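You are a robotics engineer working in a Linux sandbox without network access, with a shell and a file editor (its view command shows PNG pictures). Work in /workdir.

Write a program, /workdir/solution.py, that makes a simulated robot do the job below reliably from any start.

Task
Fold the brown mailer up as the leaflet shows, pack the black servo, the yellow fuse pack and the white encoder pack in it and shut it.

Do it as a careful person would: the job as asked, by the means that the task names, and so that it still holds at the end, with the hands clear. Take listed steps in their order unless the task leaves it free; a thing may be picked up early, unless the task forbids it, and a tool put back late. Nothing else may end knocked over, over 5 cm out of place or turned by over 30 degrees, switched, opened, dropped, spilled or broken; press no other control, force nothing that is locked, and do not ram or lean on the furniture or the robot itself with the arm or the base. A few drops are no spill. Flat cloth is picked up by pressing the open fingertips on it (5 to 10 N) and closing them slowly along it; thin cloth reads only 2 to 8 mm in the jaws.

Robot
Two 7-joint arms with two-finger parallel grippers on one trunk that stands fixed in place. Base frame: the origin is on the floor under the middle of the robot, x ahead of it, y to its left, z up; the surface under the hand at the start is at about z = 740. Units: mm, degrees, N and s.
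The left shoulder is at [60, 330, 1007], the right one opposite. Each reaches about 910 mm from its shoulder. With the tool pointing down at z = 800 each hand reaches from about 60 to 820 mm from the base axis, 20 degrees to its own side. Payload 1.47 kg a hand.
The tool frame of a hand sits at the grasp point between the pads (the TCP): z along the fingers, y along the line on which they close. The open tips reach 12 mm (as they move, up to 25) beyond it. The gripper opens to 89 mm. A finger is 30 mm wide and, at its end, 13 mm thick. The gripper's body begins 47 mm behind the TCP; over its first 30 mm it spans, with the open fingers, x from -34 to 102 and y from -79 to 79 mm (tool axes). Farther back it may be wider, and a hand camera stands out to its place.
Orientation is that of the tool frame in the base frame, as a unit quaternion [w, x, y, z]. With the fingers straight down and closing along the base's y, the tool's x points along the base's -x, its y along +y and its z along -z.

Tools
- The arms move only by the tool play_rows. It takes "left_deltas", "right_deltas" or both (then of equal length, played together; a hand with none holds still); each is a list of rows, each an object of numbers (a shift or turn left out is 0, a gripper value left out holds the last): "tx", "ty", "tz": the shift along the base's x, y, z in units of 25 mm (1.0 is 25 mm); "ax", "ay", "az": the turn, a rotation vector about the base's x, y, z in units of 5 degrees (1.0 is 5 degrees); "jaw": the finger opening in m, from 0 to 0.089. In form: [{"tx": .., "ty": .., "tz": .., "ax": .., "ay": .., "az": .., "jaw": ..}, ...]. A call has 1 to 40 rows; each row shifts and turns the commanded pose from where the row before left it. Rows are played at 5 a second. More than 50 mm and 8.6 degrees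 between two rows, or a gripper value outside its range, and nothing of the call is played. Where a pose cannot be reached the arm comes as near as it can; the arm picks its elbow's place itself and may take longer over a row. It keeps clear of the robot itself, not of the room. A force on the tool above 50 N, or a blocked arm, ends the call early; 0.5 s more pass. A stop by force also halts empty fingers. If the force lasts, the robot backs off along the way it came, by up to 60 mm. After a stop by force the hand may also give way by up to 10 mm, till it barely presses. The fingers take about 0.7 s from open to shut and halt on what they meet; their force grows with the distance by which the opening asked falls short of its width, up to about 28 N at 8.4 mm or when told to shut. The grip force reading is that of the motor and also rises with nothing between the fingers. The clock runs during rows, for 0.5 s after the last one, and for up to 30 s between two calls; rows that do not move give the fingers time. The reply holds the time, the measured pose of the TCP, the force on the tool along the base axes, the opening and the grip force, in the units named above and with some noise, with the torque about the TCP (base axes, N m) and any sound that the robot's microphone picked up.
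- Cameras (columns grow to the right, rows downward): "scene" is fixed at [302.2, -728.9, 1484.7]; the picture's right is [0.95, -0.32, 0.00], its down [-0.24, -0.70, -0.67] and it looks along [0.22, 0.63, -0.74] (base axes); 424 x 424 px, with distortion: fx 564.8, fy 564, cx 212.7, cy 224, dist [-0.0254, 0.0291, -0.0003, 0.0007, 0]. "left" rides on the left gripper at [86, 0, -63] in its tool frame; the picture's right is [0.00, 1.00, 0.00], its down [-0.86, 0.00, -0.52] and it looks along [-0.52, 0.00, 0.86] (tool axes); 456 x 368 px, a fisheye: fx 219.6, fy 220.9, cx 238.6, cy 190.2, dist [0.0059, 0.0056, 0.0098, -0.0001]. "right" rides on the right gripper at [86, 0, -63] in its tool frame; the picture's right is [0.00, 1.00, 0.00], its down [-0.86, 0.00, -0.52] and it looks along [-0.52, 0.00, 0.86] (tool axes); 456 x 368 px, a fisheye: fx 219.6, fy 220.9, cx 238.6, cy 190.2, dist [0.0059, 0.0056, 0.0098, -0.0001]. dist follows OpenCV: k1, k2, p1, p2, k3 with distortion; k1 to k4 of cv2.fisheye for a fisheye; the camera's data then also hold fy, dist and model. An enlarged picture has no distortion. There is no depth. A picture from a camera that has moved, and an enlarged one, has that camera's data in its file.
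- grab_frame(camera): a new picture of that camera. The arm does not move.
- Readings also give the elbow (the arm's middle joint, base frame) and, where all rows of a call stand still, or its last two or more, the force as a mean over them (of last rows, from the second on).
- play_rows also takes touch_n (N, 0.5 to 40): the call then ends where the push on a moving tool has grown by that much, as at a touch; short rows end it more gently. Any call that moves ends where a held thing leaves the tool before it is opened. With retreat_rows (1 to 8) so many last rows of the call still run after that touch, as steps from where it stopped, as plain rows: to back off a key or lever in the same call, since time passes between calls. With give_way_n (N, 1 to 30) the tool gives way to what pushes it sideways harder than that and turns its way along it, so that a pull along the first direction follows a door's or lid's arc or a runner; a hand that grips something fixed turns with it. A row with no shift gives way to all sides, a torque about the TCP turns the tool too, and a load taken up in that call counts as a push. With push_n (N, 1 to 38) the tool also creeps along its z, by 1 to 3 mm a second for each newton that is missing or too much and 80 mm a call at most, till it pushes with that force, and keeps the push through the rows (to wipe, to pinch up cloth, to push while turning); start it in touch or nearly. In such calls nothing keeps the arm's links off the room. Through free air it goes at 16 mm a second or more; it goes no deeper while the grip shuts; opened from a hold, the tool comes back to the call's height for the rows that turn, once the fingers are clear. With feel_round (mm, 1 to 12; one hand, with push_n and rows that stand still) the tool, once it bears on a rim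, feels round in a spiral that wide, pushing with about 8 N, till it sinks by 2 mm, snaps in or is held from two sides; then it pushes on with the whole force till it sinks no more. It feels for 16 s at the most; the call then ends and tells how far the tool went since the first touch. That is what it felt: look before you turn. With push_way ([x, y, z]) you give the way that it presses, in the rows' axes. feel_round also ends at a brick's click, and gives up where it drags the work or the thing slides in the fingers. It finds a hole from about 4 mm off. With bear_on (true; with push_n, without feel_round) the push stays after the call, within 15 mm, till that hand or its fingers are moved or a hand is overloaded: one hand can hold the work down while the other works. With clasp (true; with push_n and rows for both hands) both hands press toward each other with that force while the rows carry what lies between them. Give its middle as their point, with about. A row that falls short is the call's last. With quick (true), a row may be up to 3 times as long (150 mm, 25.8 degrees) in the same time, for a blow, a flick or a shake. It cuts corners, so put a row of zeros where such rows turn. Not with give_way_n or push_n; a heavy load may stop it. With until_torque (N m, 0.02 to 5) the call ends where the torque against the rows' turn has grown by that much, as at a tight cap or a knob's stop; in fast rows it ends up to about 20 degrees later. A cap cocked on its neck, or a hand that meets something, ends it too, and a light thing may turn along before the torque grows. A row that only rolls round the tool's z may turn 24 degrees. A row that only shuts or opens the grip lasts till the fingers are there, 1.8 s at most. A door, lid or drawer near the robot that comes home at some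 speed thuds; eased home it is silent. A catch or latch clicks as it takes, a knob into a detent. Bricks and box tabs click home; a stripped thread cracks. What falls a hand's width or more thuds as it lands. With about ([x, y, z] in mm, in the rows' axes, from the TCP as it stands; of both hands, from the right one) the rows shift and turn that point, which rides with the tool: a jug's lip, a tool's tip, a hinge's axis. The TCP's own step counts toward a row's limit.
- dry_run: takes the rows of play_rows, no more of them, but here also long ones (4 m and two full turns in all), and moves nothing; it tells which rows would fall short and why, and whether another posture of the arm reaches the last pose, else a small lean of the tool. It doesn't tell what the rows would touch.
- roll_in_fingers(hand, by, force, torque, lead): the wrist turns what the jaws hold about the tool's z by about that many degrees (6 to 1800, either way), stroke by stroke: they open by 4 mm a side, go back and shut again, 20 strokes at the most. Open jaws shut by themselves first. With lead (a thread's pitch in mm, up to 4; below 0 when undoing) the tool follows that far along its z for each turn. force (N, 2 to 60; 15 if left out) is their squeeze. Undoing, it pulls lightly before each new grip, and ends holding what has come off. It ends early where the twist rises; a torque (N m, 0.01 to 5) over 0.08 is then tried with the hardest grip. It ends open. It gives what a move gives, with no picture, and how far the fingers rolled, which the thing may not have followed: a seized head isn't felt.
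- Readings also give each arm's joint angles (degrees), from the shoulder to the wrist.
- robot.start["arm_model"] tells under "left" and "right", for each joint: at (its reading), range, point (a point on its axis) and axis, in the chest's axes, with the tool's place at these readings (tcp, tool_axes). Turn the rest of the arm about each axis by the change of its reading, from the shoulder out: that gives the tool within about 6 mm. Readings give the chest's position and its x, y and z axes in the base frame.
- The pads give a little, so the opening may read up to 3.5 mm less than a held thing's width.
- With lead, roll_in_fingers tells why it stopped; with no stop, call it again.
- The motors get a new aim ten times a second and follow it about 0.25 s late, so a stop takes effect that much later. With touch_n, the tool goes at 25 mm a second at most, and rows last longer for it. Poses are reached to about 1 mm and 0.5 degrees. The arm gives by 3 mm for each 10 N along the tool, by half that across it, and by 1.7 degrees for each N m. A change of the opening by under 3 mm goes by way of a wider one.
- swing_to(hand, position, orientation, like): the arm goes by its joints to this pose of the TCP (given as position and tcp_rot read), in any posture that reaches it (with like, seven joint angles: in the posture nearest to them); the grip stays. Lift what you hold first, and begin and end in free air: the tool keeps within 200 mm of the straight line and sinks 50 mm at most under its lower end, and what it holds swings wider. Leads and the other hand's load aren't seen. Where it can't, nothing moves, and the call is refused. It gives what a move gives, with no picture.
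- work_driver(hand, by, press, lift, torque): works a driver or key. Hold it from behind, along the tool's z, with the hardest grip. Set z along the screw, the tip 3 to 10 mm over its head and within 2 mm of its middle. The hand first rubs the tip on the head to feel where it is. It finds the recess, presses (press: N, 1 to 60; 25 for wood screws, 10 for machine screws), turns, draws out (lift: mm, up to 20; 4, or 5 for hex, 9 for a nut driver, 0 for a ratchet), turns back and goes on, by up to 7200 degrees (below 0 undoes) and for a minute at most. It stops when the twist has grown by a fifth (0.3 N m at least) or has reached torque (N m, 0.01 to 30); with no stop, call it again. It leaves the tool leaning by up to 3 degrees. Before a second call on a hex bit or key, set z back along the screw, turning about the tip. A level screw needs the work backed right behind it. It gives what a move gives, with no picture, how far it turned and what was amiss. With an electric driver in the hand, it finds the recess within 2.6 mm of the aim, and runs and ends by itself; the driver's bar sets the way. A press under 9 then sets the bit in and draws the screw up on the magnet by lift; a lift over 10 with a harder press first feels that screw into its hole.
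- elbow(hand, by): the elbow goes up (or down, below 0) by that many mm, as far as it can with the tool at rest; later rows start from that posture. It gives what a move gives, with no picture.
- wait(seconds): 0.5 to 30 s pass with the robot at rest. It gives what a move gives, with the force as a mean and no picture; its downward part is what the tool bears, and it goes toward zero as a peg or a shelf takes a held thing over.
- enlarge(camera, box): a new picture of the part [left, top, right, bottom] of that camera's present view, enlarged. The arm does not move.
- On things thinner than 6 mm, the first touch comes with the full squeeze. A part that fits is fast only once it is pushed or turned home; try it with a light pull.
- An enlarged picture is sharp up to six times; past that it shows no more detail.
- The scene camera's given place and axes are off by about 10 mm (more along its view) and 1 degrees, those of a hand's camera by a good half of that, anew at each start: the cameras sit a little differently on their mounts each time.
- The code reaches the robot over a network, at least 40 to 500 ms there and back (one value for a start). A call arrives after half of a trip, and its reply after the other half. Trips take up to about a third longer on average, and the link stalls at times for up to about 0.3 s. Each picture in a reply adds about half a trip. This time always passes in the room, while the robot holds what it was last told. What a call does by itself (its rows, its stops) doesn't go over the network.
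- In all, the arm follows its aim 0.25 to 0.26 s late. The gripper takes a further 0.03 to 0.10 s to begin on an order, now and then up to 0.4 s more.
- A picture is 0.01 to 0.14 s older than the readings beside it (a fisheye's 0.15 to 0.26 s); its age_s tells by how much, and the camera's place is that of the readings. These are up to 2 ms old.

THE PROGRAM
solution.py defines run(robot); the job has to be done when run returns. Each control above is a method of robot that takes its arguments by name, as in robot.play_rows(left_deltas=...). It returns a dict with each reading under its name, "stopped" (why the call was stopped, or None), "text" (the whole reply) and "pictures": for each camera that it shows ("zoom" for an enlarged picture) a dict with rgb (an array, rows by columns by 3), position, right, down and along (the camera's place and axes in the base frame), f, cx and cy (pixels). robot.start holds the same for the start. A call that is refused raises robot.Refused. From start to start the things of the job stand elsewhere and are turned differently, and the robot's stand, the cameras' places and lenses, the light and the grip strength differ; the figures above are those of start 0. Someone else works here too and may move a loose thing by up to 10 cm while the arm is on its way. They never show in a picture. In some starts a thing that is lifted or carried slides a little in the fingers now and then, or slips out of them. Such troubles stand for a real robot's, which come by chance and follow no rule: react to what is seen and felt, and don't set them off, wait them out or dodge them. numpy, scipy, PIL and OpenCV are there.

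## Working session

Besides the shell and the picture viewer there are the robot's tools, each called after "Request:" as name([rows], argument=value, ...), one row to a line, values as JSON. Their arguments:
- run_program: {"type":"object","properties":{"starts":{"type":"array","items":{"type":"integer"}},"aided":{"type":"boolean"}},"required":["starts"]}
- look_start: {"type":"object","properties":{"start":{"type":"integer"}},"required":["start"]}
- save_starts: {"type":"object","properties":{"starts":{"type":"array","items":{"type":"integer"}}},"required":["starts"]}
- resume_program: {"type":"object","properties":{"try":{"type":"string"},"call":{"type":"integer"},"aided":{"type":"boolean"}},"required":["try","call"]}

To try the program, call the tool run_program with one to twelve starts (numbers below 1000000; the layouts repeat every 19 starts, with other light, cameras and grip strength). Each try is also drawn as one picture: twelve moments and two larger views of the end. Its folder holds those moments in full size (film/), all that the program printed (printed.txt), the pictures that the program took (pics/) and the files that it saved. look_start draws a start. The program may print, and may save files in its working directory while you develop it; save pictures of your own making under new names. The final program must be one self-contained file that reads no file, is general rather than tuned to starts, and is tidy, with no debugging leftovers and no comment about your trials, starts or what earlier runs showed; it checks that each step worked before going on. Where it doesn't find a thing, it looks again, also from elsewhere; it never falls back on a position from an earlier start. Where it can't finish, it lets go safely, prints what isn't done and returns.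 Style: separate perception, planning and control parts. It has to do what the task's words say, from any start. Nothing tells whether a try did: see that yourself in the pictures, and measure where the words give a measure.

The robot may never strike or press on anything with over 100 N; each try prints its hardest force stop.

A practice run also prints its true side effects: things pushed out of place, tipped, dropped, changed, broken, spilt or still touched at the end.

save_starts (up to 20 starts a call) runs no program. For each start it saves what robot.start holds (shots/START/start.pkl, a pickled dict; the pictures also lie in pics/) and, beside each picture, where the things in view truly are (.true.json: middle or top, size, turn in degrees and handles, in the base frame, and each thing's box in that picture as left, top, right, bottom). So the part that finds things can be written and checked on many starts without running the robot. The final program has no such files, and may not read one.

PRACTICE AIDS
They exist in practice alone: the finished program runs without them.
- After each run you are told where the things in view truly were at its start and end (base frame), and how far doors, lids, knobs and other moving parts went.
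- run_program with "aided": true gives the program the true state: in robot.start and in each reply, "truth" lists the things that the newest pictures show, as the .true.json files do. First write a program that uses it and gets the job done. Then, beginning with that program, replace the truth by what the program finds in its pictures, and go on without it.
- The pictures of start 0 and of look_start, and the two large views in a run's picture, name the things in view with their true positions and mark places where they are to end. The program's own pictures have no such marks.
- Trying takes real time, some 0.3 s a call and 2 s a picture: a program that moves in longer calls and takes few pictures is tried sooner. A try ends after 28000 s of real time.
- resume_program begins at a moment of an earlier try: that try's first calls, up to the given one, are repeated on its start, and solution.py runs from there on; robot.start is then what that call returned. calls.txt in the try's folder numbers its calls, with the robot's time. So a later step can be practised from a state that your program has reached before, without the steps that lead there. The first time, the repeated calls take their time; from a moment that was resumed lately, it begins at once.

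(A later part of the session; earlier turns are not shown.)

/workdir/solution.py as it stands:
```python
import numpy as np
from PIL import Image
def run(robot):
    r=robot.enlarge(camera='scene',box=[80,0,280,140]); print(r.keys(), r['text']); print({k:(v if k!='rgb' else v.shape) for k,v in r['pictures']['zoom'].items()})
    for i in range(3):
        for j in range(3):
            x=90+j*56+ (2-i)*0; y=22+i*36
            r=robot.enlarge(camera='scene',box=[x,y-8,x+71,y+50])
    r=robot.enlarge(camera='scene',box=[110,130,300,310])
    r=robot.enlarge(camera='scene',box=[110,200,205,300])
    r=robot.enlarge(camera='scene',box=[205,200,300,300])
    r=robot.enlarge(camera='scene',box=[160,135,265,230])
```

View /workdir/tmp/scenes12.png

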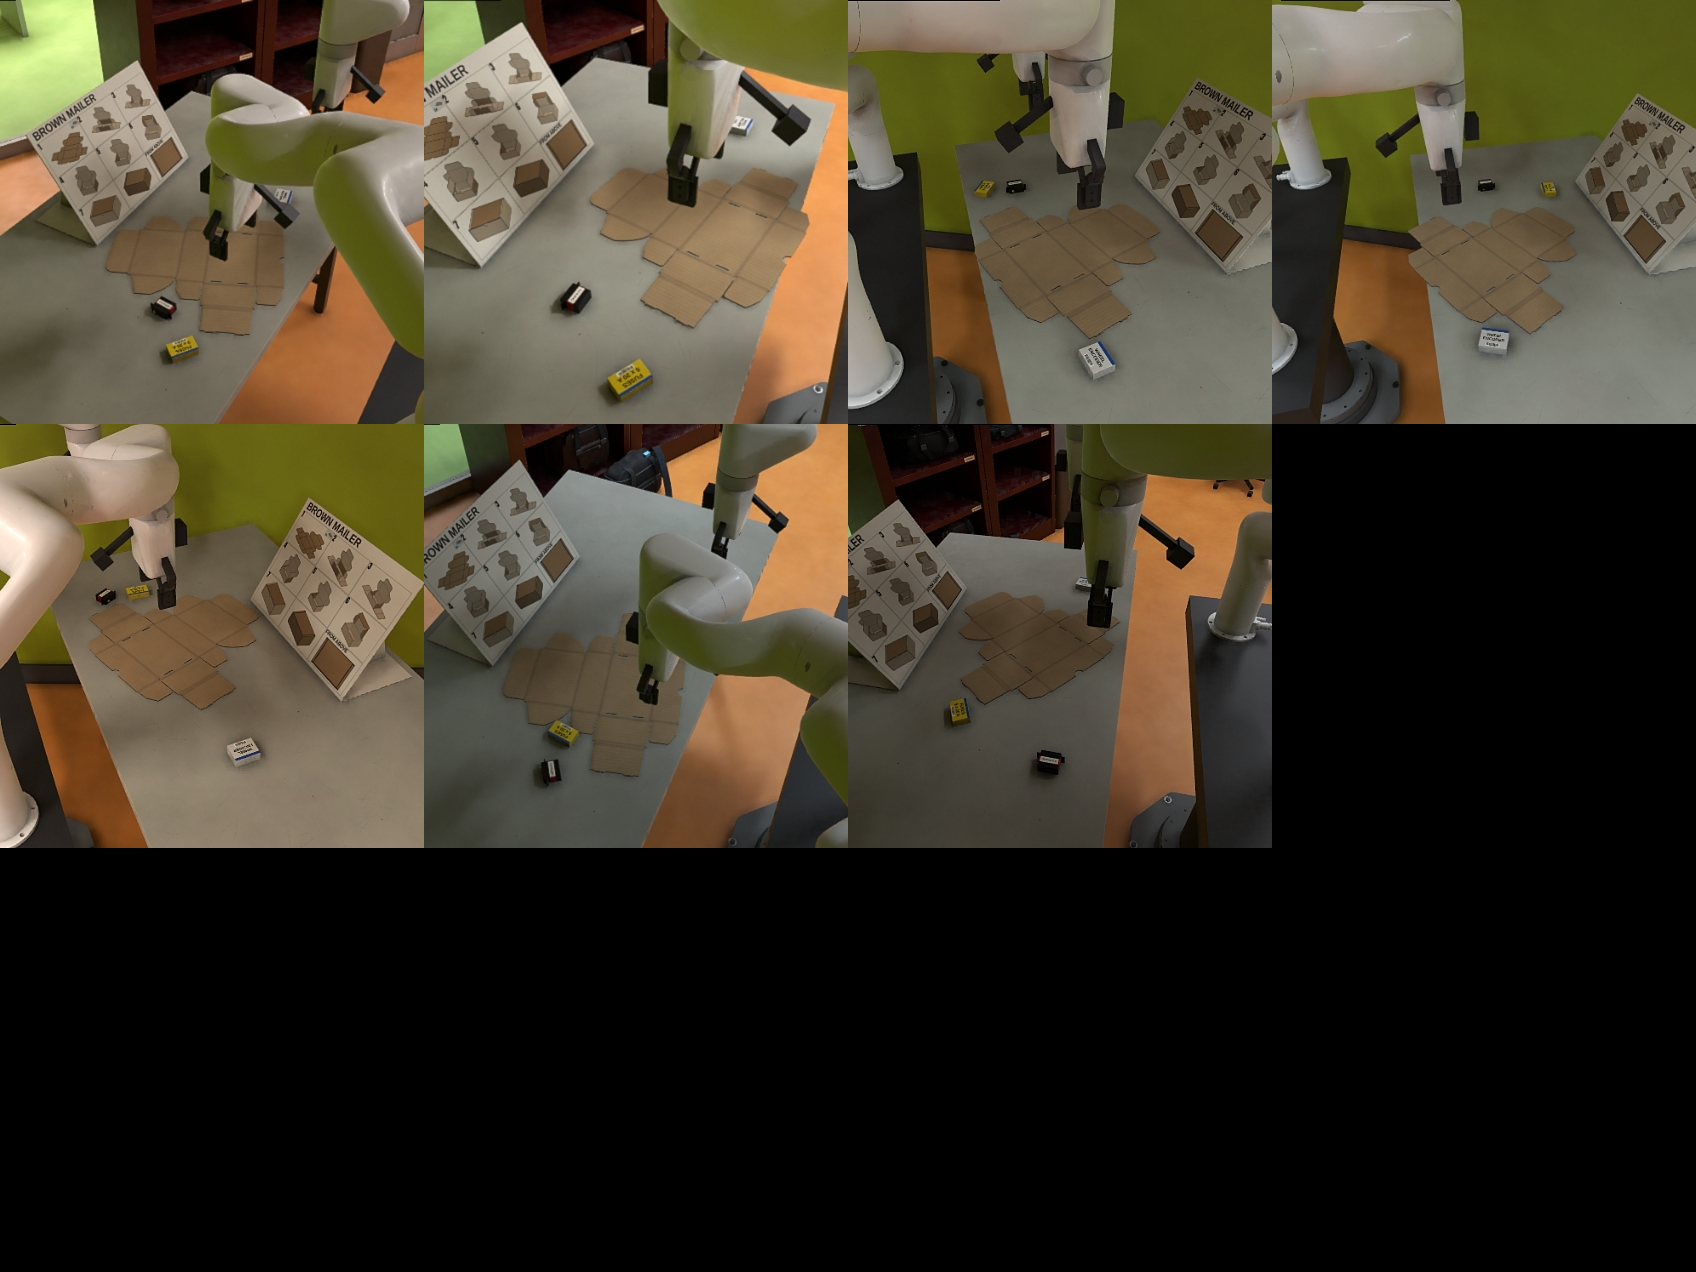

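```bash
cd /workdir; ls runs/002_start7 runs/002_start7/pics; cat > tools/mont.py <<'E'
import sys
from PIL import Image, ImageDraw
out=sys.argv[1]; n=int(sys.argv[2]); fs=sys.argv[3:]
ims=[Image.open(f).convert('RGB') for f in fs]
w=max(i.width for i in ims);h=max(i.height for i in ims)
W=Image.new('RGB',(w*n,h*((len(ims)+n-1)//n)))
for i,im in enumerate(ims):
    ImageDraw.Draw(im).text((2,2),fs[i].split('/')[-1],fill=(255,255,0))
    W.paste(im,((i%n)*w,(i//n)*h))
W.save(out)
E
python3 tools/mont.py tmp/a.png 3 $(ls runs/002_start7/pics/*zoom*.png | sed -n 2,10p); python3 tools/mont.py tmp/b.png 2 $(ls runs/002_start7/pics/*zoom*.png | sed -n 11,14p)
```

```text
runs/002_start7:
calls.txt
film
film.png
pics
printed.txt
solution.py

runs/002_start7/pics:
000_left.json
000_left.png
000_right.json
000_right.png
000_scene.json
000_scene.png
001_zoom.json
001_zoom.png
002_zoom.json
002_zoom.png
003_zoom.json
003_zoom.png
004_zoom.json
004_zoom.png
005_zoom.json
005_zoom.png
006_zoom.json
006_zoom.png
007_zoom.json
007_zoom.png
008_zoom.json
008_zoom.png
009_zoom.json
009_zoom.png
010_zoom.json
010_zoom.png
011_zoom.json
011_zoom.png
012_zoom.json
012_zoom.png
014_zoom.json
014_zoom.png
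015_zoom.json
015_zoom.png
```

View /workdir/tmp/a.png

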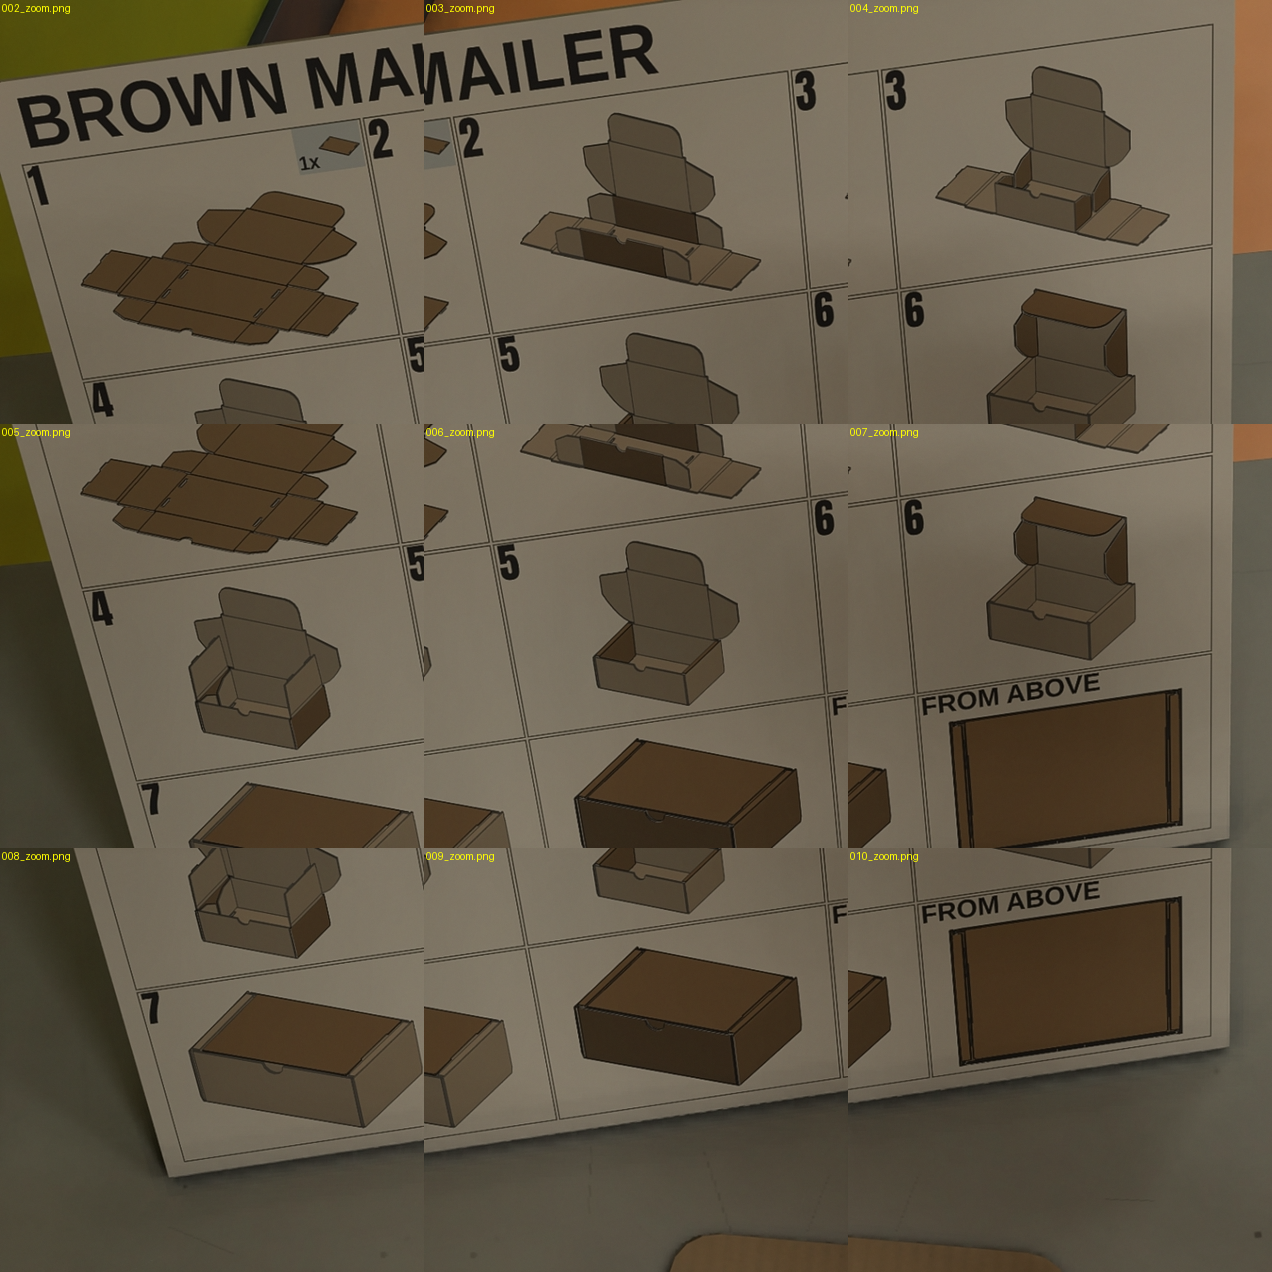

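View /workdir/tmp/b.png

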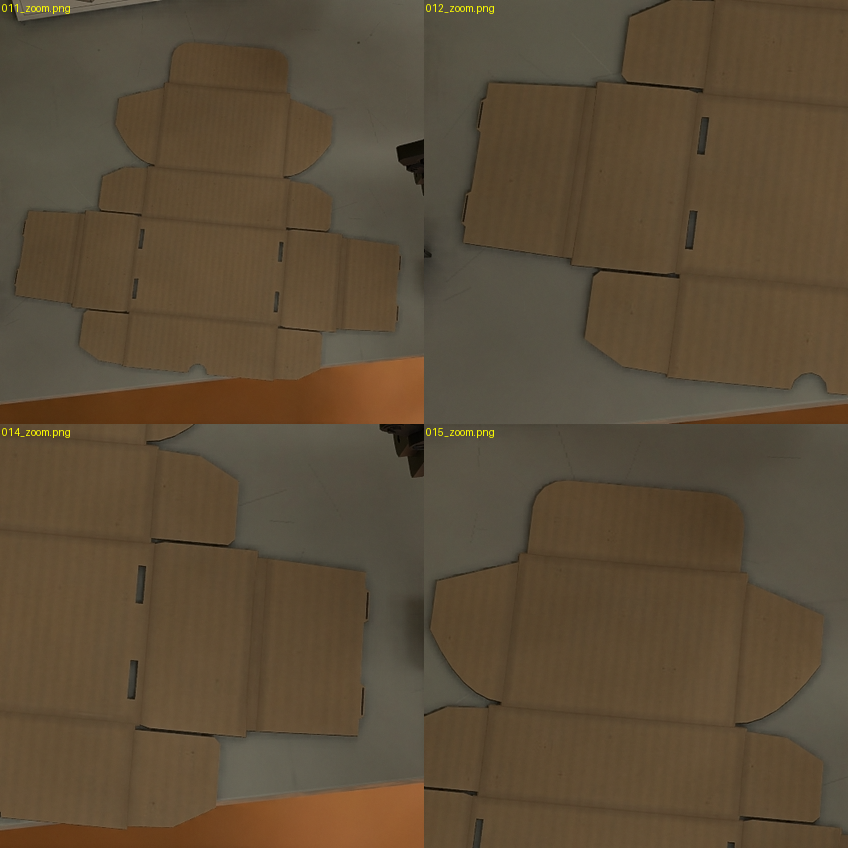

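```bash
cd /workdir; cat > tools/lib0.py <<'E'
import numpy as np, pickle, json, time
from scipy.spatial.transform import Rotation as Rot
np.set_printoptions(precision=1,suppress=True,linewidth=200)
def q2R(q): return Rot.from_quat([q[1],q[2],q[3],q[0]]).as_matrix()
def R2q(R):
    q=Rot.from_matrix(R).as_quat(); return [float(q[3]),float(q[0]),float(q[1]),float(q[2])]
def rot(ax,deg): 
    ax=np.array(ax,float); return Rot.from_rotvec(ax/np.linalg.norm(ax)*np.radians(deg)).as_matrix()
def unit(v): v=np.array(v,float); return v/np.linalg.norm(v)
def frame(z,x=None,y=None):
    z=unit(z)
    if x is not None:
        x=np.array(x,float); x=unit(x-z*(x@z)); y=np.cross(z,x)
    else:
        y=np.array(y,float); y=unit(y-z*(y@z)); x=np.cross(y,z)
    return np.column_stack([x,y,z])
DOWN=frame([0,0,-1],[-1,0,0])
class Bot:
    def __init__(s,robot):
        s.robot=robot; s.r=robot.start; s.cmd={}; s.sync()
    def sync(s):
        for h in ('left','right'): s.cmd[h]=s.pose(h)
    def pose(s,h): return np.array(s.r[h+'_position'],float), q2R(s.r[h+'_tcp_rot'])
    def force(s,h): return np.array(s.r[h+'_contact_force'],float)
E
cat > tmp/e.py <<'E'
def rows(p0,R0,p1,R1,jaw=None,step=40,ang=8):
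    rv=Rot.from_matrix(R1@R0.T).as_rotvec(degrees=True); d=np.array(p1)-p0
    n=max(1,int(np.ceil(max(np.linalg.norm(d)/step,np.linalg.norm(rv)/ang))))
    r=dict(tx=d[0]/25/n,ty=d[1]/25/n,tz=d[2]/25/n,ax=rv[0]/5/n,ay=rv[1]/5/n,az=rv[2]/5/n)
    if jaw is not None: r['jaw']=jaw
    return [dict(r) for _ in range(n)]
def run(robot):
    b=Bot(robot)
    def go(h,p,R,jaw=None):
        t=time.time()
        b.r=robot.play_rows(**{h+'_deltas':rows(*b.pose(h),p,R,jaw)+[{}]})
        print(h,p,b.r[h+'_position'],b.r['stopped'],list(b.r['pictures']),time.time()-t,b.r[h+'_joint angles'])
    go('right',[500,-150,950],DOWN)
    print(b.r['text']); print([ (k,type(v)) for k,v in b.r.items()])
    print(robot.dry_run(left_deltas=[dict(tz=-2)]*3)['text'])
    print([m for m in dir(robot) if not m.startswith('_')])
    # left camera looks along -y horizontally
    Rl=rot([1,0,0],-59)@frame([0,0,-1],[0,-1,0])
    Rl=rot([1,0,0],-59)@frame([0,0,-1],[0,1,0])
    go('left',[500,120,980],frame([0,0,-1],[0,1,0]))
    cam=np.array([500,100,985]); p=cam-Rl@np.array([86,0,-63])
    go('left',p,Rl)
    for R in (DOWN,rot([0,0,1],90)@DOWN):
        for jaw in (0.089,0.06,0.03,0.0):
            go('right',[500,-150,950],R,jaw)
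            robot.wait(seconds=0.5)
            robot.enlarge(camera='left',box=[168,100,308,240])
E
cat tools/lib0.py tmp/e.py > solution.py
```

```text
(no output)
```

Request:
run_program(starts=[9], aided=true)

```text
start 9: the program ran to its end; ended at 30 s after 28 calls; force stops 0; side effects: none; picture: runs/003_start9/film.png
truly, at the start (base frame, mm): brown mailer middle [539.0, -54.0, 741.0], turned -90.0 degrees; black servo middle [510.0, 264.0, 750.0], turned 41.0 degrees; brown mailer inside top [543.0, -54.0, 743.0], turned -90.0 degrees; yellow fuse pack middle [620.0, 228.0, 748.0], turned 67.0 degrees; white encoder pack middle [613.0, -462.0, 749.0], turned -114.0 degrees; brown mailer left front ear middle [452.0, 56.0, 741.0], turned to -0.0 degrees (shut 90.0, open 0.0); brown mailer left inner wall middle [538.0, 135.0, 741.0], turned to 0.0 degrees (shut 90.0, open 0.0); brown mailer left wall top middle [538.0, 101.0, 741.0], turned to 0.0 degrees (shut 90.0, open 0.0); brown mailer left outer wall middle [538.0, 66.0, 741.0], turned to -0.0 degrees (shut 90.0, open 0.0); brown mailer right front ear middle [453.0, -164.0, 741.0], turned to -0.0 degrees (shut 90.0, open 0.0); brown mailer right outer wall middle [539.0, -174.0, 741.0], turned to -0.0 degrees (shut 90.0, open 0.0); brown mailer right wall top middle [539.0, -209.0, 741.0], turned to 0.0 degrees (shut 90.0, open 0.0); brown mailer front wall middle [451.0, -54.0, 741.0], turned to 0.0 degrees (shut 90.0, open 0.0); brown mailer right inner wall middle [540.0, -243.0, 741.0], turned to 0.0 degrees (shut 90.0, open 0.0); brown mailer left back ear middle [625.0, 57.0, 741.0], turned to 0.0 degrees (shut 90.0, open 0.0); brown mailer right back ear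 middle [626.0, -163.0, 741.0], turned to 0.0 degrees (shut 90.0, open 0.0)
truly, at the end (base frame, mm): brown mailer middle [539.0, -54.0, 741.0], turned -90.0 degrees; black servo middle [510.0, 264.0, 750.0], turned 41.0 degrees; brown mailer inside top [543.0, -54.0, 743.0], turned -90.0 degrees; yellow fuse pack middle [620.0, 228.0, 748.0], turned 67.0 degrees; white encoder pack middle [613.0, -462.0, 749.0], turned -114.0 degrees; brown mailer right outer wall middle [539.0, -174.0, 741.0], turned to -0.0 degrees (shut 90.0, open 0.0); brown mailer right front ear middle [453.0, -164.0, 741.0], turned to -0.0 degrees (shut 90.0, open 0.0); brown mailer right wall top middle [539.0, -209.0, 741.0], turned to 0.0 degrees (shut 90.0, open 0.0); brown mailer right inner wall middle [540.0, -243.0, 741.0], turned to 0.0 degrees (shut 90.0, open 0.0); brown mailer front wall middle [451.0, -54.0, 741.0], turned to 0.0 degrees (shut 90.0, open 0.0); brown mailer right back ear middle [626.0, -163.0, 741.0], turned to 0.0 degrees (shut 90.0, open 0.0); brown mailer left inner wall middle [538.0, 135.0, 741.0], turned to 0.0 degrees (shut 90.0, open 0.0); brown mailer left wall top middle [538.0, 101.0, 741.0], turned to 0.0 degrees (shut 90.0, open 0.0); brown mailer left outer wall middle [538.0, 66.0, 741.0], turned to -0.0 degrees (shut 90.0, open 0.0); brown mailer left front ear middle [452.0, 56.0, 741.0], turned to -0.0 degrees (shut 90.0, open 0.0); brown mailer back wall middle [627.0, -53.0, 741.0], turned to -0.0 degrees (shut 90.0, open 0.0)
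truly, parts that move: brown mailer left front ear turns from 90 (shut) to 0 (open) degrees: -0 at the start, -0 to -0 on the way, -0 at the end; brown mailer left inner wall turns from 90 (shut) to 0 (open) degrees: 0 at the start, 0 to 0 on the way, 0 at the end; brown mailer left wall top turns from 90 (shut) to 0 (open) degrees: 0 at the start, 0 to 0 on the way, 0 at the end; brown mailer left outer wall turns from 90 (shut) to 0 (open) degrees: -0 at the start, -0 to -0 on the way, -0 at the end; brown mailer right front ear turns from 90 (shut) to 0 (open) degrees: -0 at the start, -0 to -0 on the way, -0 at the end; brown mailer right outer wall turns from 90 (shut) to 0 (open) degrees: -0 at the start, -0 to -0 on the way, -0 at the end; brown mailer right wall top turns from 90 (shut) to 0 (open) degrees: 0 at the start, 0 to 0 on the way, 0 at the end; brown mailer front wall turns from 90 (shut) to 0 (open) degrees: 0 at the start, 0 to 0 on the way, 0 at the end
0]
right_wrist_torque: [0.0, 0.02, -0.01]
right_gripper_width: 88.7
right_grasp_force: 0.1
right_joint angles: [91.8, 6.0, -71.5, 117.6, 6.5, 60.7, -162.7]
right_elbow: [110.0, -282.2, 1298.5]
right joints allow a turn about the tool's z of: [360.0, -10.0]
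chest position: [-0.0, -0.1, 1007.1]
chest axes: [[1.0, 0.0, 0.0], [0.0, 1.0, 0.0], [0.0, 0.0, 1.0]]
[('stopped', <class 'NoneType'>), ('text', <class 'str'>), ('clock', <class 'float'>), ('left_position', <class 'list'>), ('left_tcp_rot', <class 'list'>), ('left_contact_force', <class 'list'>), ('left_wrist_torque', <class 'list'>), ('left_gripper_width', <class 'float'>), ('left_grasp_force', <class 'float'>), ('left_joint angles', <class 'list'>), ('left_elbow', <class 'list'>), ('right_position', <class 'list'>), ('right_tcp_rot', <class 'list'>), ('right_contact_force', <class 'list'>), ('right_wrist_torque', <class 'list'>), ('right_gripper_width', <class 'float'>), ('right_grasp_force', <class 'float'>), ('right_joint angles', <class 'list'>), ('right_elbow', <class 'list'>), ("right joints allow a turn about the tool's z of", <class 'list'>), ('chest position', <class 'list'>), ('chest axes', <class 'list'>), ('truth', <class 'list'>), ('pictures', <class 'dict'>)]
every row is in reach
['Refused', 'start']
left [500, 120, 980] [490.1, 121.6, 981.0] None [] 3.980659246444702 [154.2, -99.3, -48.3, 105.8, -88.1, 132.5, -175.6]
left [ 500.     1.7 1026.3] [490.1, 119.7, 981.0] None [] 1.486243724822998 [154.0, -99.6, -48.1, 105.9, -87.8, 131.9, -175.5]
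right [500, -150, 950] [499.4, -149.5, 950.5] None [] 0.7790062427520752 [91.8, 5.9, -71.3, 117.4, 6.4, 60.9, -162.6]
right [500, -150, 950] [500.6, -149.5, 950.2] None [] 1.352538824081421 [91.5, 6.4, -71.2, 117.2, 6.9, 60.9, -163.0]
right [500, -150, 950] [500.5, -150.5, 949.2] None [] 1.1477711200714111 [91.3, 6.4, -71.2, 117.3, 7.0, 60.8, -163.1]
right [500, -150, 950] [500.4, -149.7, 950.7] None [] 0.8741843700408936 [91.5, 6.2, -71.1, 117.2, 6.7, 60.9, -162.8]
right [500, -150, 950] [500.2, -150.2, 949.2] None [] 4.0891687870025635 [-33.9, 100.8, 126.7, 110.2, -88.1, 127.9, -175.2]
right [500, -150, 950] [500.0, -149.3, 949.5] None [] 1.448225498199463 [-33.7, 100.6, 126.6, 110.1, -88.1, 127.8, -175.2]
right [500, -150, 950] [500.0, -149.2, 949.5] None [] 1.005009651184082 [-33.7, 100.6, 126.6, 110.1, -88.1, 127.8, -175.2]
right [500, -150, 950] [500.0, -149.2, 949.5] None [] 0.6663062572479248 [-33.7, 100.6, 126.6, 110.1, -88.1, 127.8, -175.2]
```

```bash
cd /workdir; head -40 runs/003_start9/printed.txt | cut -c1-250; cat runs/003_start9/calls.txt | cut -c1-150; ls runs/003_start9/pics runs/003_start9/film
```

```text
right [500, -150, 950] [499.5, -151.0, 949.2] None [] 1.2421724796295166 [91.8, 6.0, -71.5, 117.6, 6.5, 60.7, -162.7]
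clock: 1.6
left_position: [445.4, 125.8, 989.5]
left_tcp_rot: [0.0, 0.0, 1.0, 0.0]
left_contact_force: [-0.2, -0.6, -0.4]
left_wrist_torque: [-0.02, 0.01, 0.0]
left_gripper_width: 88.7
left_grasp_force: 0.1
left_joint angles: [40.3, -7.3, -11.9, 121.1, -1.6, 66.1, -150.8]
left_elbow: [76.2, 330.7, 1306.0]
right_position: [499.5, -151.0, 949.2]
right_tcp_rot: [0.0, 0.0, 1.0, 0.0]
right_contact_force: [0.0, -0.1, 0.0]
right_wrist_torque: [0.0, 0.02, -0.01]
right_gripper_width: 88.7
right_grasp_force: 0.1
right_joint angles: [91.8, 6.0, -71.5, 117.6, 6.5, 60.7, -162.7]
right_elbow: [110.0, -282.2, 1298.5]
right joints allow a turn about the tool's z of: [360.0, -10.0]
chest position: [-0.0, -0.1, 1007.1]
chest axes: [[1.0, 0.0, 0.0], [0.0, 1.0, 0.0], [0.0, 0.0, 1.0]]
[('stopped', <class 'NoneType'>), ('text', <class 'str'>), ('clock', <class 'float'>), ('left_position', <class 'list'>), ('left_tcp_rot', <class 'list'>), ('left_contact_force', <class 'list'>), ('left_wrist_torque', <class 'list'>), ('left_gripper_
every row is in reach
['Refused', 'start']
left [500, 120, 980] [490.1, 121.6, 981.0] None [] 3.980659246444702 [154.2, -99.3, -48.3, 105.8, -88.1, 132.5, -175.6]
left [ 500.     1.7 1026.3] [490.1, 119.7, 981.0] None [] 1.486243724822998 [154.0, -99.6, -48.1, 105.9, -87.8, 131.9, -175.5]
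right [500, -150, 950] [499.4, -149.5, 950.5] None [] 0.7790062427520752 [91.8, 5.9, -71.3, 117.4, 6.4, 60.9, -162.6]
right [500, -150, 950] [500.6, -149.5, 950.2] None [] 1.352538824081421 [91.5, 6.4, -71.2, 117.2, 6.9, 60.9, -163.0]
right [500, -150, 950] [500.5, -150.5, 949.2] None [] 1.1477711200714111 [91.3, 6.4, -71.2, 117.3, 7.0, 60.8, -163.1]
right [500, -150, 950] [500.4, -149.7, 950.7] None [] 0.8741843700408936 [91.5, 6.2, -71.1, 117.2, 6.7, 60.9, -162.8]
right [500, -150, 950] [500.2, -150.2, 949.2] None [] 4.0891687870025635 [-33.9, 100.8, 126.7, 110.2, -88.1, 127.9, -175.2]
right [500, -150, 950] [500.0, -149.3, 949.5] None [] 1.448225498199463 [-33.7, 100.6, 126.6, 110.1, -88.1, 127.8, -175.2]
right [500, -150, 950] [500.0, -149.2, 949.5] None [] 1.005009651184082 [-33.7, 100.6, 126.6, 110.1, -88.1, 127.8, -175.2]
right [500, -150, 950] [500.0, -149.2, 949.5] None [] 0.6663062572479248 [-33.7, 100.6, 126.6, 110.1, -88.1, 127.8, -175.2]
1 1.6 s play_rows
2 1.6 s dry_run
3 6.0 s play_rows
4 6.8 s play_rows
5 7.8 s play_rows
6 8.8 s wait
7 8.9 s enlarge
8 10.5 s play_rows
9 11.6 s wait
10 11.7 s enlarge
11 12.9 s play_rows
12 14.0 s wait
13 14.1 s enlarge
14 15.1 s play_rows
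15 16.2 s wait
16 16.3 s enlarge
17 21.2 s play_rows
18 22.2 s wait
19 22.4 s enlarge
20 23.8 s play_rows
21 24.9 s wait
22 24.9 s enlarge
23 26.3 s play_rows
24 27.4 s wait
25 27.4 s enlarge
26 28.3 s play_rows
27 29.4 s wait
28 29.5 s enlarge
runs/003_start9/film:
00_0s.png
01_0s.png
02_6s.png
03_6s.png
04_12s.png
05_12s.png
06_21s.png
07_21s.png
08_26s.png
09_26s.png
10_30s.png
11_30s.png

runs/003_start9/pics:
000_left.json
000_left.png
000_right.json
000_right.png
000_scene.json
000_scene.png
008_zoom.json
008_zoom.png
012_zoom.json
012_zoom.png
015_zoom.json
015_zoom.png
018_zoom.json
018_zoom.png
022_zoom.json
022_zoom.png
025_zoom.json
025_zoom.png
029_zoom.json
029_zoom.png
032_zoom.json
032_zoom.png
```

View /workdir/runs/003_start9/film.png

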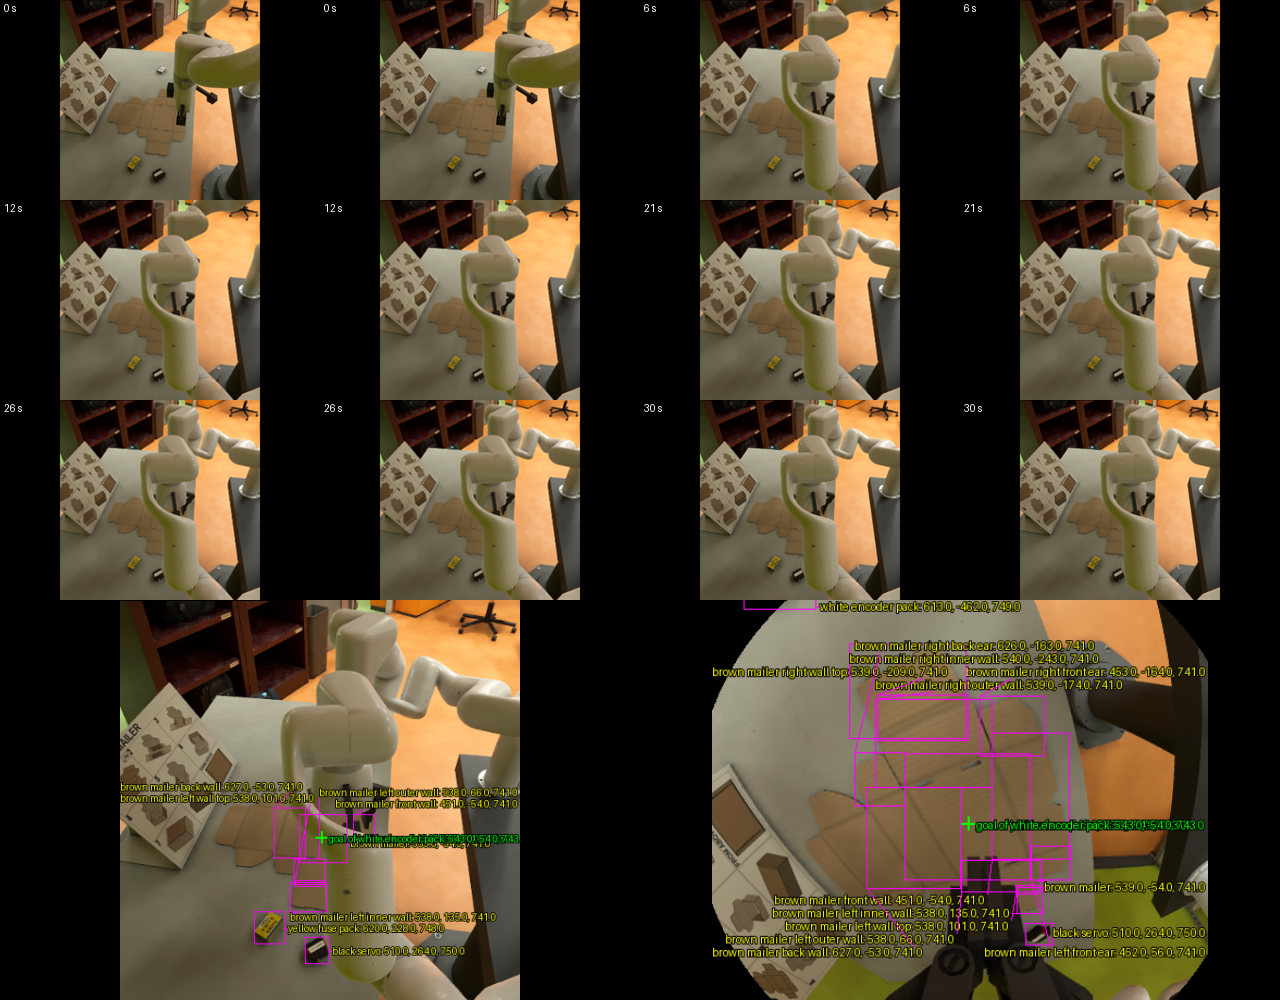

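```bash
cd /workdir; cat >> tools/lib0.py <<'E'
    def rows(s,h,ps,step=40,ang=8,n=None):
        """ps: list of (p,R,jaw) waypoints"""
        out=[]; p0,R0=s.cmd[h]
        for w in ps:
            p1,R1=np.array(w[0],float),w[1]
            rv=Rot.from_matrix(R1@R0.T).as_rotvec(degrees=True); d=p1-p0
            k=n or max(1,int(np.ceil(max(np.linalg.norm(d)/step,np.linalg.norm(rv)/ang))))
            r=dict(tx=d[0]/25/k,ty=d[1]/25/k,tz=d[2]/25/k,ax=rv[0]/5/k,ay=rv[1]/5/k,az=rv[2]/5/k)
            if len(w)>2 and w[2] is not None: r['jaw']=w[2]/1000
            out+=[dict(r) for _ in range(k)]; p0,R0=p1,R1
        return out
    def path(s,h,ps,step=40,ang=8,still=0,sync=True,**kw):
        if sync: s.cmd[h]=s.pose(h)
        rows=s.rows(h,ps,step,ang)+[{}]*still
        for i in range(0,len(rows),40):
            s.r=s.robot.play_rows(**{h+'_deltas':rows[i:i+40]},**kw)
            if s.r['stopped']: break
        s.cmd[h]=(np.array(ps[-1][0],float),ps[-1][1]) if not s.r['stopped'] else s.pose(h)
        return s.r
    def go(s,h,p,R,jaw=None,**kw): return s.path(h,[(p,R,jaw)],**kw)
    def show(s,h,tag=''):
        print(tag,'t%.0f'%s.r['clock'],h[0],s.pose(h)[0],'F',s.force(h),'w',s.r[h+'_gripper_width'],s.r['stopped'] or '',s.r.get('sound',''))
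    def zoom(s,cam,P,half):
        c=s.robot.start['pictures'][cam] if cam=='scene' else s.robot.grab_frame(camera=cam)['pictures'][cam]
        u,v=project(c,np.array(P,float)[None])[0]; H,W=c['rgb'].shape[:2]
        hx=half; hy=half*H/W
        u=np.clip(u,hx,W-hx); v=np.clip(v,hy,H-hy)
        return s.robot.enlarge(camera=cam,box=[int(u-hx),int(v-hy),int(u+hx),int(v+hy)])
def project(c,P):
    d=P-np.array(c['position']); X=d@np.array(c['right']); Y=d@np.array(c['down']); Z=d@np.array(c['along'])
    fy=c.get('fy',c['f'])
    if c.get('model')=='fisheye':
        r=np.hypot(X,Y)+1e-9; t=np.arctan2(r,Z); k=c['dist']; td=t*(1+k[0]*t**2+k[1]*t**4+k[2]*t**6+k[3]*t**8)
        x,y=X/r*td,Y/r*td
    else:
        x,y=X/Z,Y/Z
        if 'dist' in c:
            k=c['dist']; r2=x*x+y*y; g=1+k[0]*r2+k[1]*r2**2+k[4]*r2**3
            x,y=x*g+2*k[2]*x*y+k[3]*(r2+2*x*x),y*g+k[2]*(r2+2*y*y)+2*k[3]*x*y
    return np.stack([c['f']*x+c['cx'],fy*y+c['cy']],-1)
def yawR(deg): return rot([0,0,1],deg)@DOWN
E
cat > tmp/e.py <<'E'
def run(robot):
    b=Bot(robot)
    c=robot.start['pictures']['scene']; C=np.array(c['position']); print(C,c['along'])
    b.go('left',[350,450,1000],DOWN)
    P=np.array([620,-60,930.]); v=unit(P-C)
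    b.go('right',P,yawR(-90)); b.go('right',P,yawR(-180))
    z=unit(np.cross(v,[1,0,0])); z=z*np.sign(z[1])
    z=unit(np.cross(v,np.cross([0,0,-1],v))); print(z)
    for R in (frame(z,y=np.cross(z,v)*-1),None):
        pass
    R1=frame(z,x=np.cross(z,v)*np.sign(np.cross(z,v)[0]))
    R2=R1@rot([0,0,1],90)
    for R in (R1,R2):
        for jaw in (89,60,30,0):
            b.go('right',P,R,jaw,still=2); b.show('right'); print(b.r['right_joint angles'])
            r=b.zoom('scene',P-z*30,55)
            pickle.dump((b.pose('right'),r['pictures']['zoom']),open('g_%d_%d.pkl'%(R is R2,jaw),'wb'))
        r=b.zoom('scene',P-z*130,130)
        pickle.dump((b.pose('right'),r['pictures']['zoom']),open('g_%d_all.pkl'%(R is R2),'wb'))
    # tip length against opening
    b.go('right',[600,-350,900],yawR(-180))
    for jaw in (89,75,60,45,30,15,0):
        b.go('right',[600,-350,772],yawR(-180),jaw,still=3)
        b.go('right',[600,-350,745],yawR(-180),step=2,touch_n=3); b.show('right',jaw)
        b.r=robot.wait(seconds=0.5);b.show('right',jaw)
    print(b.r['text'])
    b.go('right',[600,-350,800],yawR(-180))
E
cat tools/lib0.py tmp/e.py > solution.py
```

```text
(no output)
```

Request:
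run_program(starts=[9])

```text
start 9: the program ran to its end; ended at 59 s after 44 calls; force stops 0; side effects: none; picture: runs/004_start9/film.png
truly, at the start (base frame, mm): brown mailer middle [539.0, -54.0, 741.0], turned -90.0 degrees; black servo middle [510.0, 264.0, 750.0], turned 41.0 degrees; brown mailer inside top [543.0, -54.0, 743.0], turned -90.0 degrees; yellow fuse pack middle [620.0, 228.0, 748.0], turned 67.0 degrees; white encoder pack middle [613.0, -462.0, 749.0], turned -114.0 degrees; brown mailer left front ear middle [452.0, 56.0, 741.0], turned to -0.0 degrees (shut 90.0, open 0.0); brown mailer left inner wall middle [538.0, 135.0, 741.0], turned to 0.0 degrees (shut 90.0, open 0.0); brown mailer left wall top middle [538.0, 101.0, 741.0], turned to 0.0 degrees (shut 90.0, open 0.0); brown mailer left outer wall middle [538.0, 66.0, 741.0], turned to -0.0 degrees (shut 90.0, open 0.0); brown mailer right front ear middle [453.0, -164.0, 741.0], turned to -0.0 degrees (shut 90.0, open 0.0); brown mailer right outer wall middle [539.0, -174.0, 741.0], turned to -0.0 degrees (shut 90.0, open 0.0); brown mailer right wall top middle [539.0, -209.0, 741.0], turned to 0.0 degrees (shut 90.0, open 0.0); brown mailer front wall middle [451.0, -54.0, 741.0], turned to 0.0 degrees (shut 90.0, open 0.0); brown mailer right inner wall middle [540.0, -243.0, 741.0], turned to 0.0 degrees (shut 90.0, open 0.0); brown mailer left back ear middle [625.0, 57.0, 741.0], turned to 0.0 degrees (shut 90.0, open 0.0); brown mailer right back ear middle [626.0, -163.0, 741.0], turned to 0.0 degrees (shut 90.0, open 0.0)
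truly, at the end (base frame, mm): brown mailer middle [539.0, -54.0, 741.0], turned -90.0 degrees; black servo middle [510.0, 264.0, 750.0], turned 41.0 degrees; brown mailer inside top [543.0, -54.0, 743.0], turned -90.0 degrees; yellow fuse pack middle [620.0, 228.0, 748.0], turned 67.0 degrees; white encoder pack middle [613.0, -462.0, 749.0], turned -114.0 degrees; brown mailer right inner wall middle [540.0, -243.0, 741.0], turned to 0.0 degrees (shut 90.0, open 0.0); brown mailer right wall top middle [539.0, -209.0, 741.0], turned to 0.0 degrees (shut 90.0, open 0.0); brown mailer right outer wall middle [539.0, -174.0, 741.0], turned to -0.0 degrees (shut 90.0, open 0.0); brown mailer right back ear middle [626.0, -163.0, 741.0], turned to 0.0 degrees (shut 90.0, open 0.0); brown mailer right lid wing middle [714.0, -153.0, 741.0], turned to 0.0 degrees (shut 90.0, open 0.0); brown mailer right front ear middle [453.0, -164.0, 741.0], turned to -0.0 degrees (shut 90.0, open 0.0); brown mailer back wall middle [627.0, -53.0, 741.0], turned to -0.0 degrees (shut 90.0, open 0.0); brown mailer lid middle [713.0, -53.0, 741.0], turned to -0.0 degrees (shut 90.0, open 0.0); brown mailer front wall middle [451.0, -54.0, 741.0], turned to 0.0 degrees (shut 90.0, open 0.0); brown mailer tuck flap middle [796.0, -53.0, 741.0], turned to -0.0 degrees (shut 90.0, open 0.0); brown mailer left back ear middle [625.0, 57.0, 741.0], turned to 0.0 degrees (shut 90.0, open 0.0)
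truly, parts that move: brown mailer left front ear turns from 90 (shut) to 0 (open) degrees: -0 at the start, -0 to -0 on the way, -0 at the end; brown mailer left inner wall turns from 90 (shut) to 0 (open) degrees: 0 at the start, 0 to 0 on the way, 0 at the end; brown mailer left wall top turns from 90 (shut) to 0 (open) degrees: 0 at the start, 0 to 0 on the way, 0 at the end; brown mailer left outer wall turns from 90 (shut) to 0 (open) degrees: -0 at the start, -0 to -0 on the way, -0 at the end; brown mailer right front ear turns from 90 (shut) to 0 (open) degrees: -0 at the start, -0 to -0 on the way, -0 at the end; brown mailer right outer wall turns from 90 (shut) to 0 (open) degrees: -0 at the start, -0 to -0 on the way, -0 at the end; brown mailer right wall top turns from 90 (shut) to 0 (open) degrees: 0 at the start, 0 to 0 on the way, 0 at the end; brown mailer front wall turns from 90 (shut) to 0 (open) degrees: 0 at the start, 0 to 0 on the way, 0 at the end
.   752.2] F [-0.6 -0.1  0.6] w 88.9  
75 t36 r [ 600.2 -350.3  757.3] F [0.8 0.3 0.7] w 74.8 stopped in row 10 (right hand): the force on the tool changed by as much as was asked; the commanded pose now lies on the row's line, as far along as the tool got 
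75 t37 r [ 600.2 -350.3  757.3] F [ 0.2 -0.3  1.1] w 74.8  
60 t40 r [ 599.3 -350.   761. ] F [0.5 0.2 0.6] w 59.9 stopped in row 8 (right hand): the force on the tool changed by as much as was asked; the commanded pose now lies on the row's line, as far along as the tool got 
60 t41 r [ 599.3 -350.   761. ] F [ 0.2 -0.2 -0.2] w 59.9  
45 t45 r [ 601.  -350.2  763.7] F [ 0.  -1.3  0. ] w 44.7 stopped in row 7 (right hand): the force on the tool changed by as much as was asked; the commanded pose now lies on the row's line, as far along as the tool got 
45 t46 r [ 601.1 -350.3  763.7] F [-0.5  0.7 -0.2] w 44.7  
30 t49 r [ 599.6 -350.1  765. ] F [ 0.3 -0.4 -0.3] w 29.8 stopped in row 6 (right hand): the force on the tool changed by as much as was asked; the commanded pose now lies on the row's line, as far along as the tool got 
30 t50 r [ 599.6 -350.2  765. ] F [-0.4 -0.1  0.7] w 29.8  
15 t53 r [ 600.2 -348.9  765.2] F [0.1 0.2 0.2] w 15.2 stopped in row 6 (right hand): the force on the tool changed by as much as was asked; the commanded pose now lies on the row's line, as far along as the tool got 
15 t54 r [ 600.3 -349.   765.2] F [0.4 1.1 0.3] w 15.2  
0 t58 r [ 599.3 -350.5  764.3] F [-0.3 -0.3  0.1] w 0.0 stopped in row 6 (right hand): the force on the tool changed by as much as was asked; the commanded pose now lies on the row's line, as far along as the tool got 
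0 t59 r [ 599.5 -350.4  764.3] F [0.1 0.  0.1] w 0.0  
clock: 58.6
left_position: [350.0, 450.3, 999.9]
left_tcp_rot: [0.0, 0.0, 1.0, 0.0]
left_contact_force: [0.1, 1.1, 0.2]
left_mean force: [0.27, -0.05, -0.18]
left_wrist_torque: [-0.01, 0.01, 0.01]
left_gripper_width: 88.7
left_grasp_force: 0.0
left_joint angles: [37.7, -49.6, -44.6, 138.5, -32.6, 82.8, -170.3]
left_elbow: [-74.8, 479.2, 1224.6]
right_position: [599.5, -350.4, 764.3]
right_tcp_rot: [0.0, 1.0, 0.003, 0.002]
right_contact_force: [0.1, 0.0, 0.1]
right_mean force: [-0.06, 0.1, 0.39]
right_wrist_torque: [0.02, -0.01, 0.04]
right_gripper_width: 0.0
right_grasp_force: 22.7
right_joint angles: [47.2, 48.3, -56.2, 108.7, 51.4, 52.5, -35.1]
right_elbow: [252.9, -186.1, 1181.5]
chest position: [-0.0, -0.1, 1007.1]
chest axes: [[1.0, 0.0, 0.0], [0.0, 1.0, 0.0], [0.0, 0.0, 1.0]]
```

```bash
cd /workdir; head -24 runs/004_start9/printed.txt | cut -c1-150; cat > tmp/g.py <<'E'
import sys; sys.path.insert(0,'tools')
from lib0 import *
import cv2
ims=[]
for k in (0,1):
    for jaw in (89,60,30,0,'all'):
        (p,R),c=pickle.load(open(f'runs/004_start9/g_{k}_{jaw}.pkl','rb'))
        s=3 if jaw!='all' else 1.1
        N=400
        a,b=np.meshgrid((np.arange(N)-N/2)/s,(np.arange(N)-N*0.75)/s)
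        v=unit(p-c['position']); 
        ax=R[:,1] if k==1 else R[:,0]
        if abs(ax@v)>.7: ax=R[:,0] if k==1 else R[:,1]
        P=p+a.reshape(-1,1)*ax+b.reshape(-1,1)*R[:,2]
        uv=project(c,P).reshape(N,N,2).astype(np.float32)
        im=cv2.remap(c['rgb'],uv[...,0],uv[...,1],cv2.INTER_LINEAR)
        im=(255*(im/255.)**0.5).astype(np.uint8)
        ims.append(im)
cv2.imwrite('tmp/a.png',np.vstack([np.hstack(ims[:5]),np.hstack(ims[5:])])[...,::-1])
E
python3 tmp/g.py
```

```text
[ 443.7  599.2 1498.3] [ 0.1 -0.7 -0.7]
[-0.2  0.6 -0.8]
 t11 r [620.6 -60.3 929.7] F [ 0.2 -0.5 -0.5] w 88.7  
[46.6, 43.1, -51.0, 83.0, 70.5, 88.9, -30.3]
 t12 r [619.7 -60.5 929.9] F [ 0.  -0.9 -1.2] w 60.1  
[46.8, 42.9, -51.1, 83.3, 70.4, 88.8, -30.4]
 t13 r [620.6 -59.3 929.6] F [ 0.3 -0.4  0.3] w 29.8  
[47.0, 43.1, -51.2, 82.9, 70.2, 88.7, -30.0]
 t14 r [619.9 -60.4 929.9] F [-0.1  0.1 -1.1] w 0.0  
[46.4, 43.1, -50.9, 82.7, 70.3, 89.3, -29.9]
 t18 r [620.  -60.3 930.3] F [-0.3  0.4  0.2] w 89.0  
[49.5, 45.6, -56.4, 82.7, 73.8, 91.8, 59.2]
 t20 r [620.  -60.3 930.3] F [-1.1  0.   0. ] w 60.0  
[49.5, 45.6, -56.4, 82.7, 73.8, 91.8, 59.1]
 t21 r [619.8 -59.  929.3] F [0.3 0.  0.5] w 29.8  
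[49.5, 45.7, -56.3, 82.8, 73.8, 91.7, 59.1]
 t22 r [619.8 -60.5 930.4] F [0.7 0.3 0.1] w 0.0  
[49.7, 45.3, -56.5, 83.2, 73.8, 91.4, 59.4]
89 t30 r [ 599.6 -350.1  752.2] F [0.2 0.4 0.2] w 88.9 stopped in row 12 (right hand): the force on the tool changed by as much as was asked; the comm
89 t32 r [ 599.7 -350.   752.2] F [-0.6 -0.1  0.6] w 88.9  
75 t36 r [ 600.2 -350.3  757.3] F [0.8 0.3 0.7] w 74.8 stopped in row 10 (right hand): the force on the tool changed by as much as was asked; the comm
75 t37 r [ 600.2 -350.3  757.3] F [ 0.2 -0.3  1.1] w 74.8  
60 t40 r [ 599.3 -350.   761. ] F [0.5 0.2 0.6] w 59.9 stopped in row 8 (right hand): the force on the tool changed by as much as was asked; the comma
60 t41 r [ 599.3 -350.   761. ] F [ 0.2 -0.2 -0.2] w 59.9  
```

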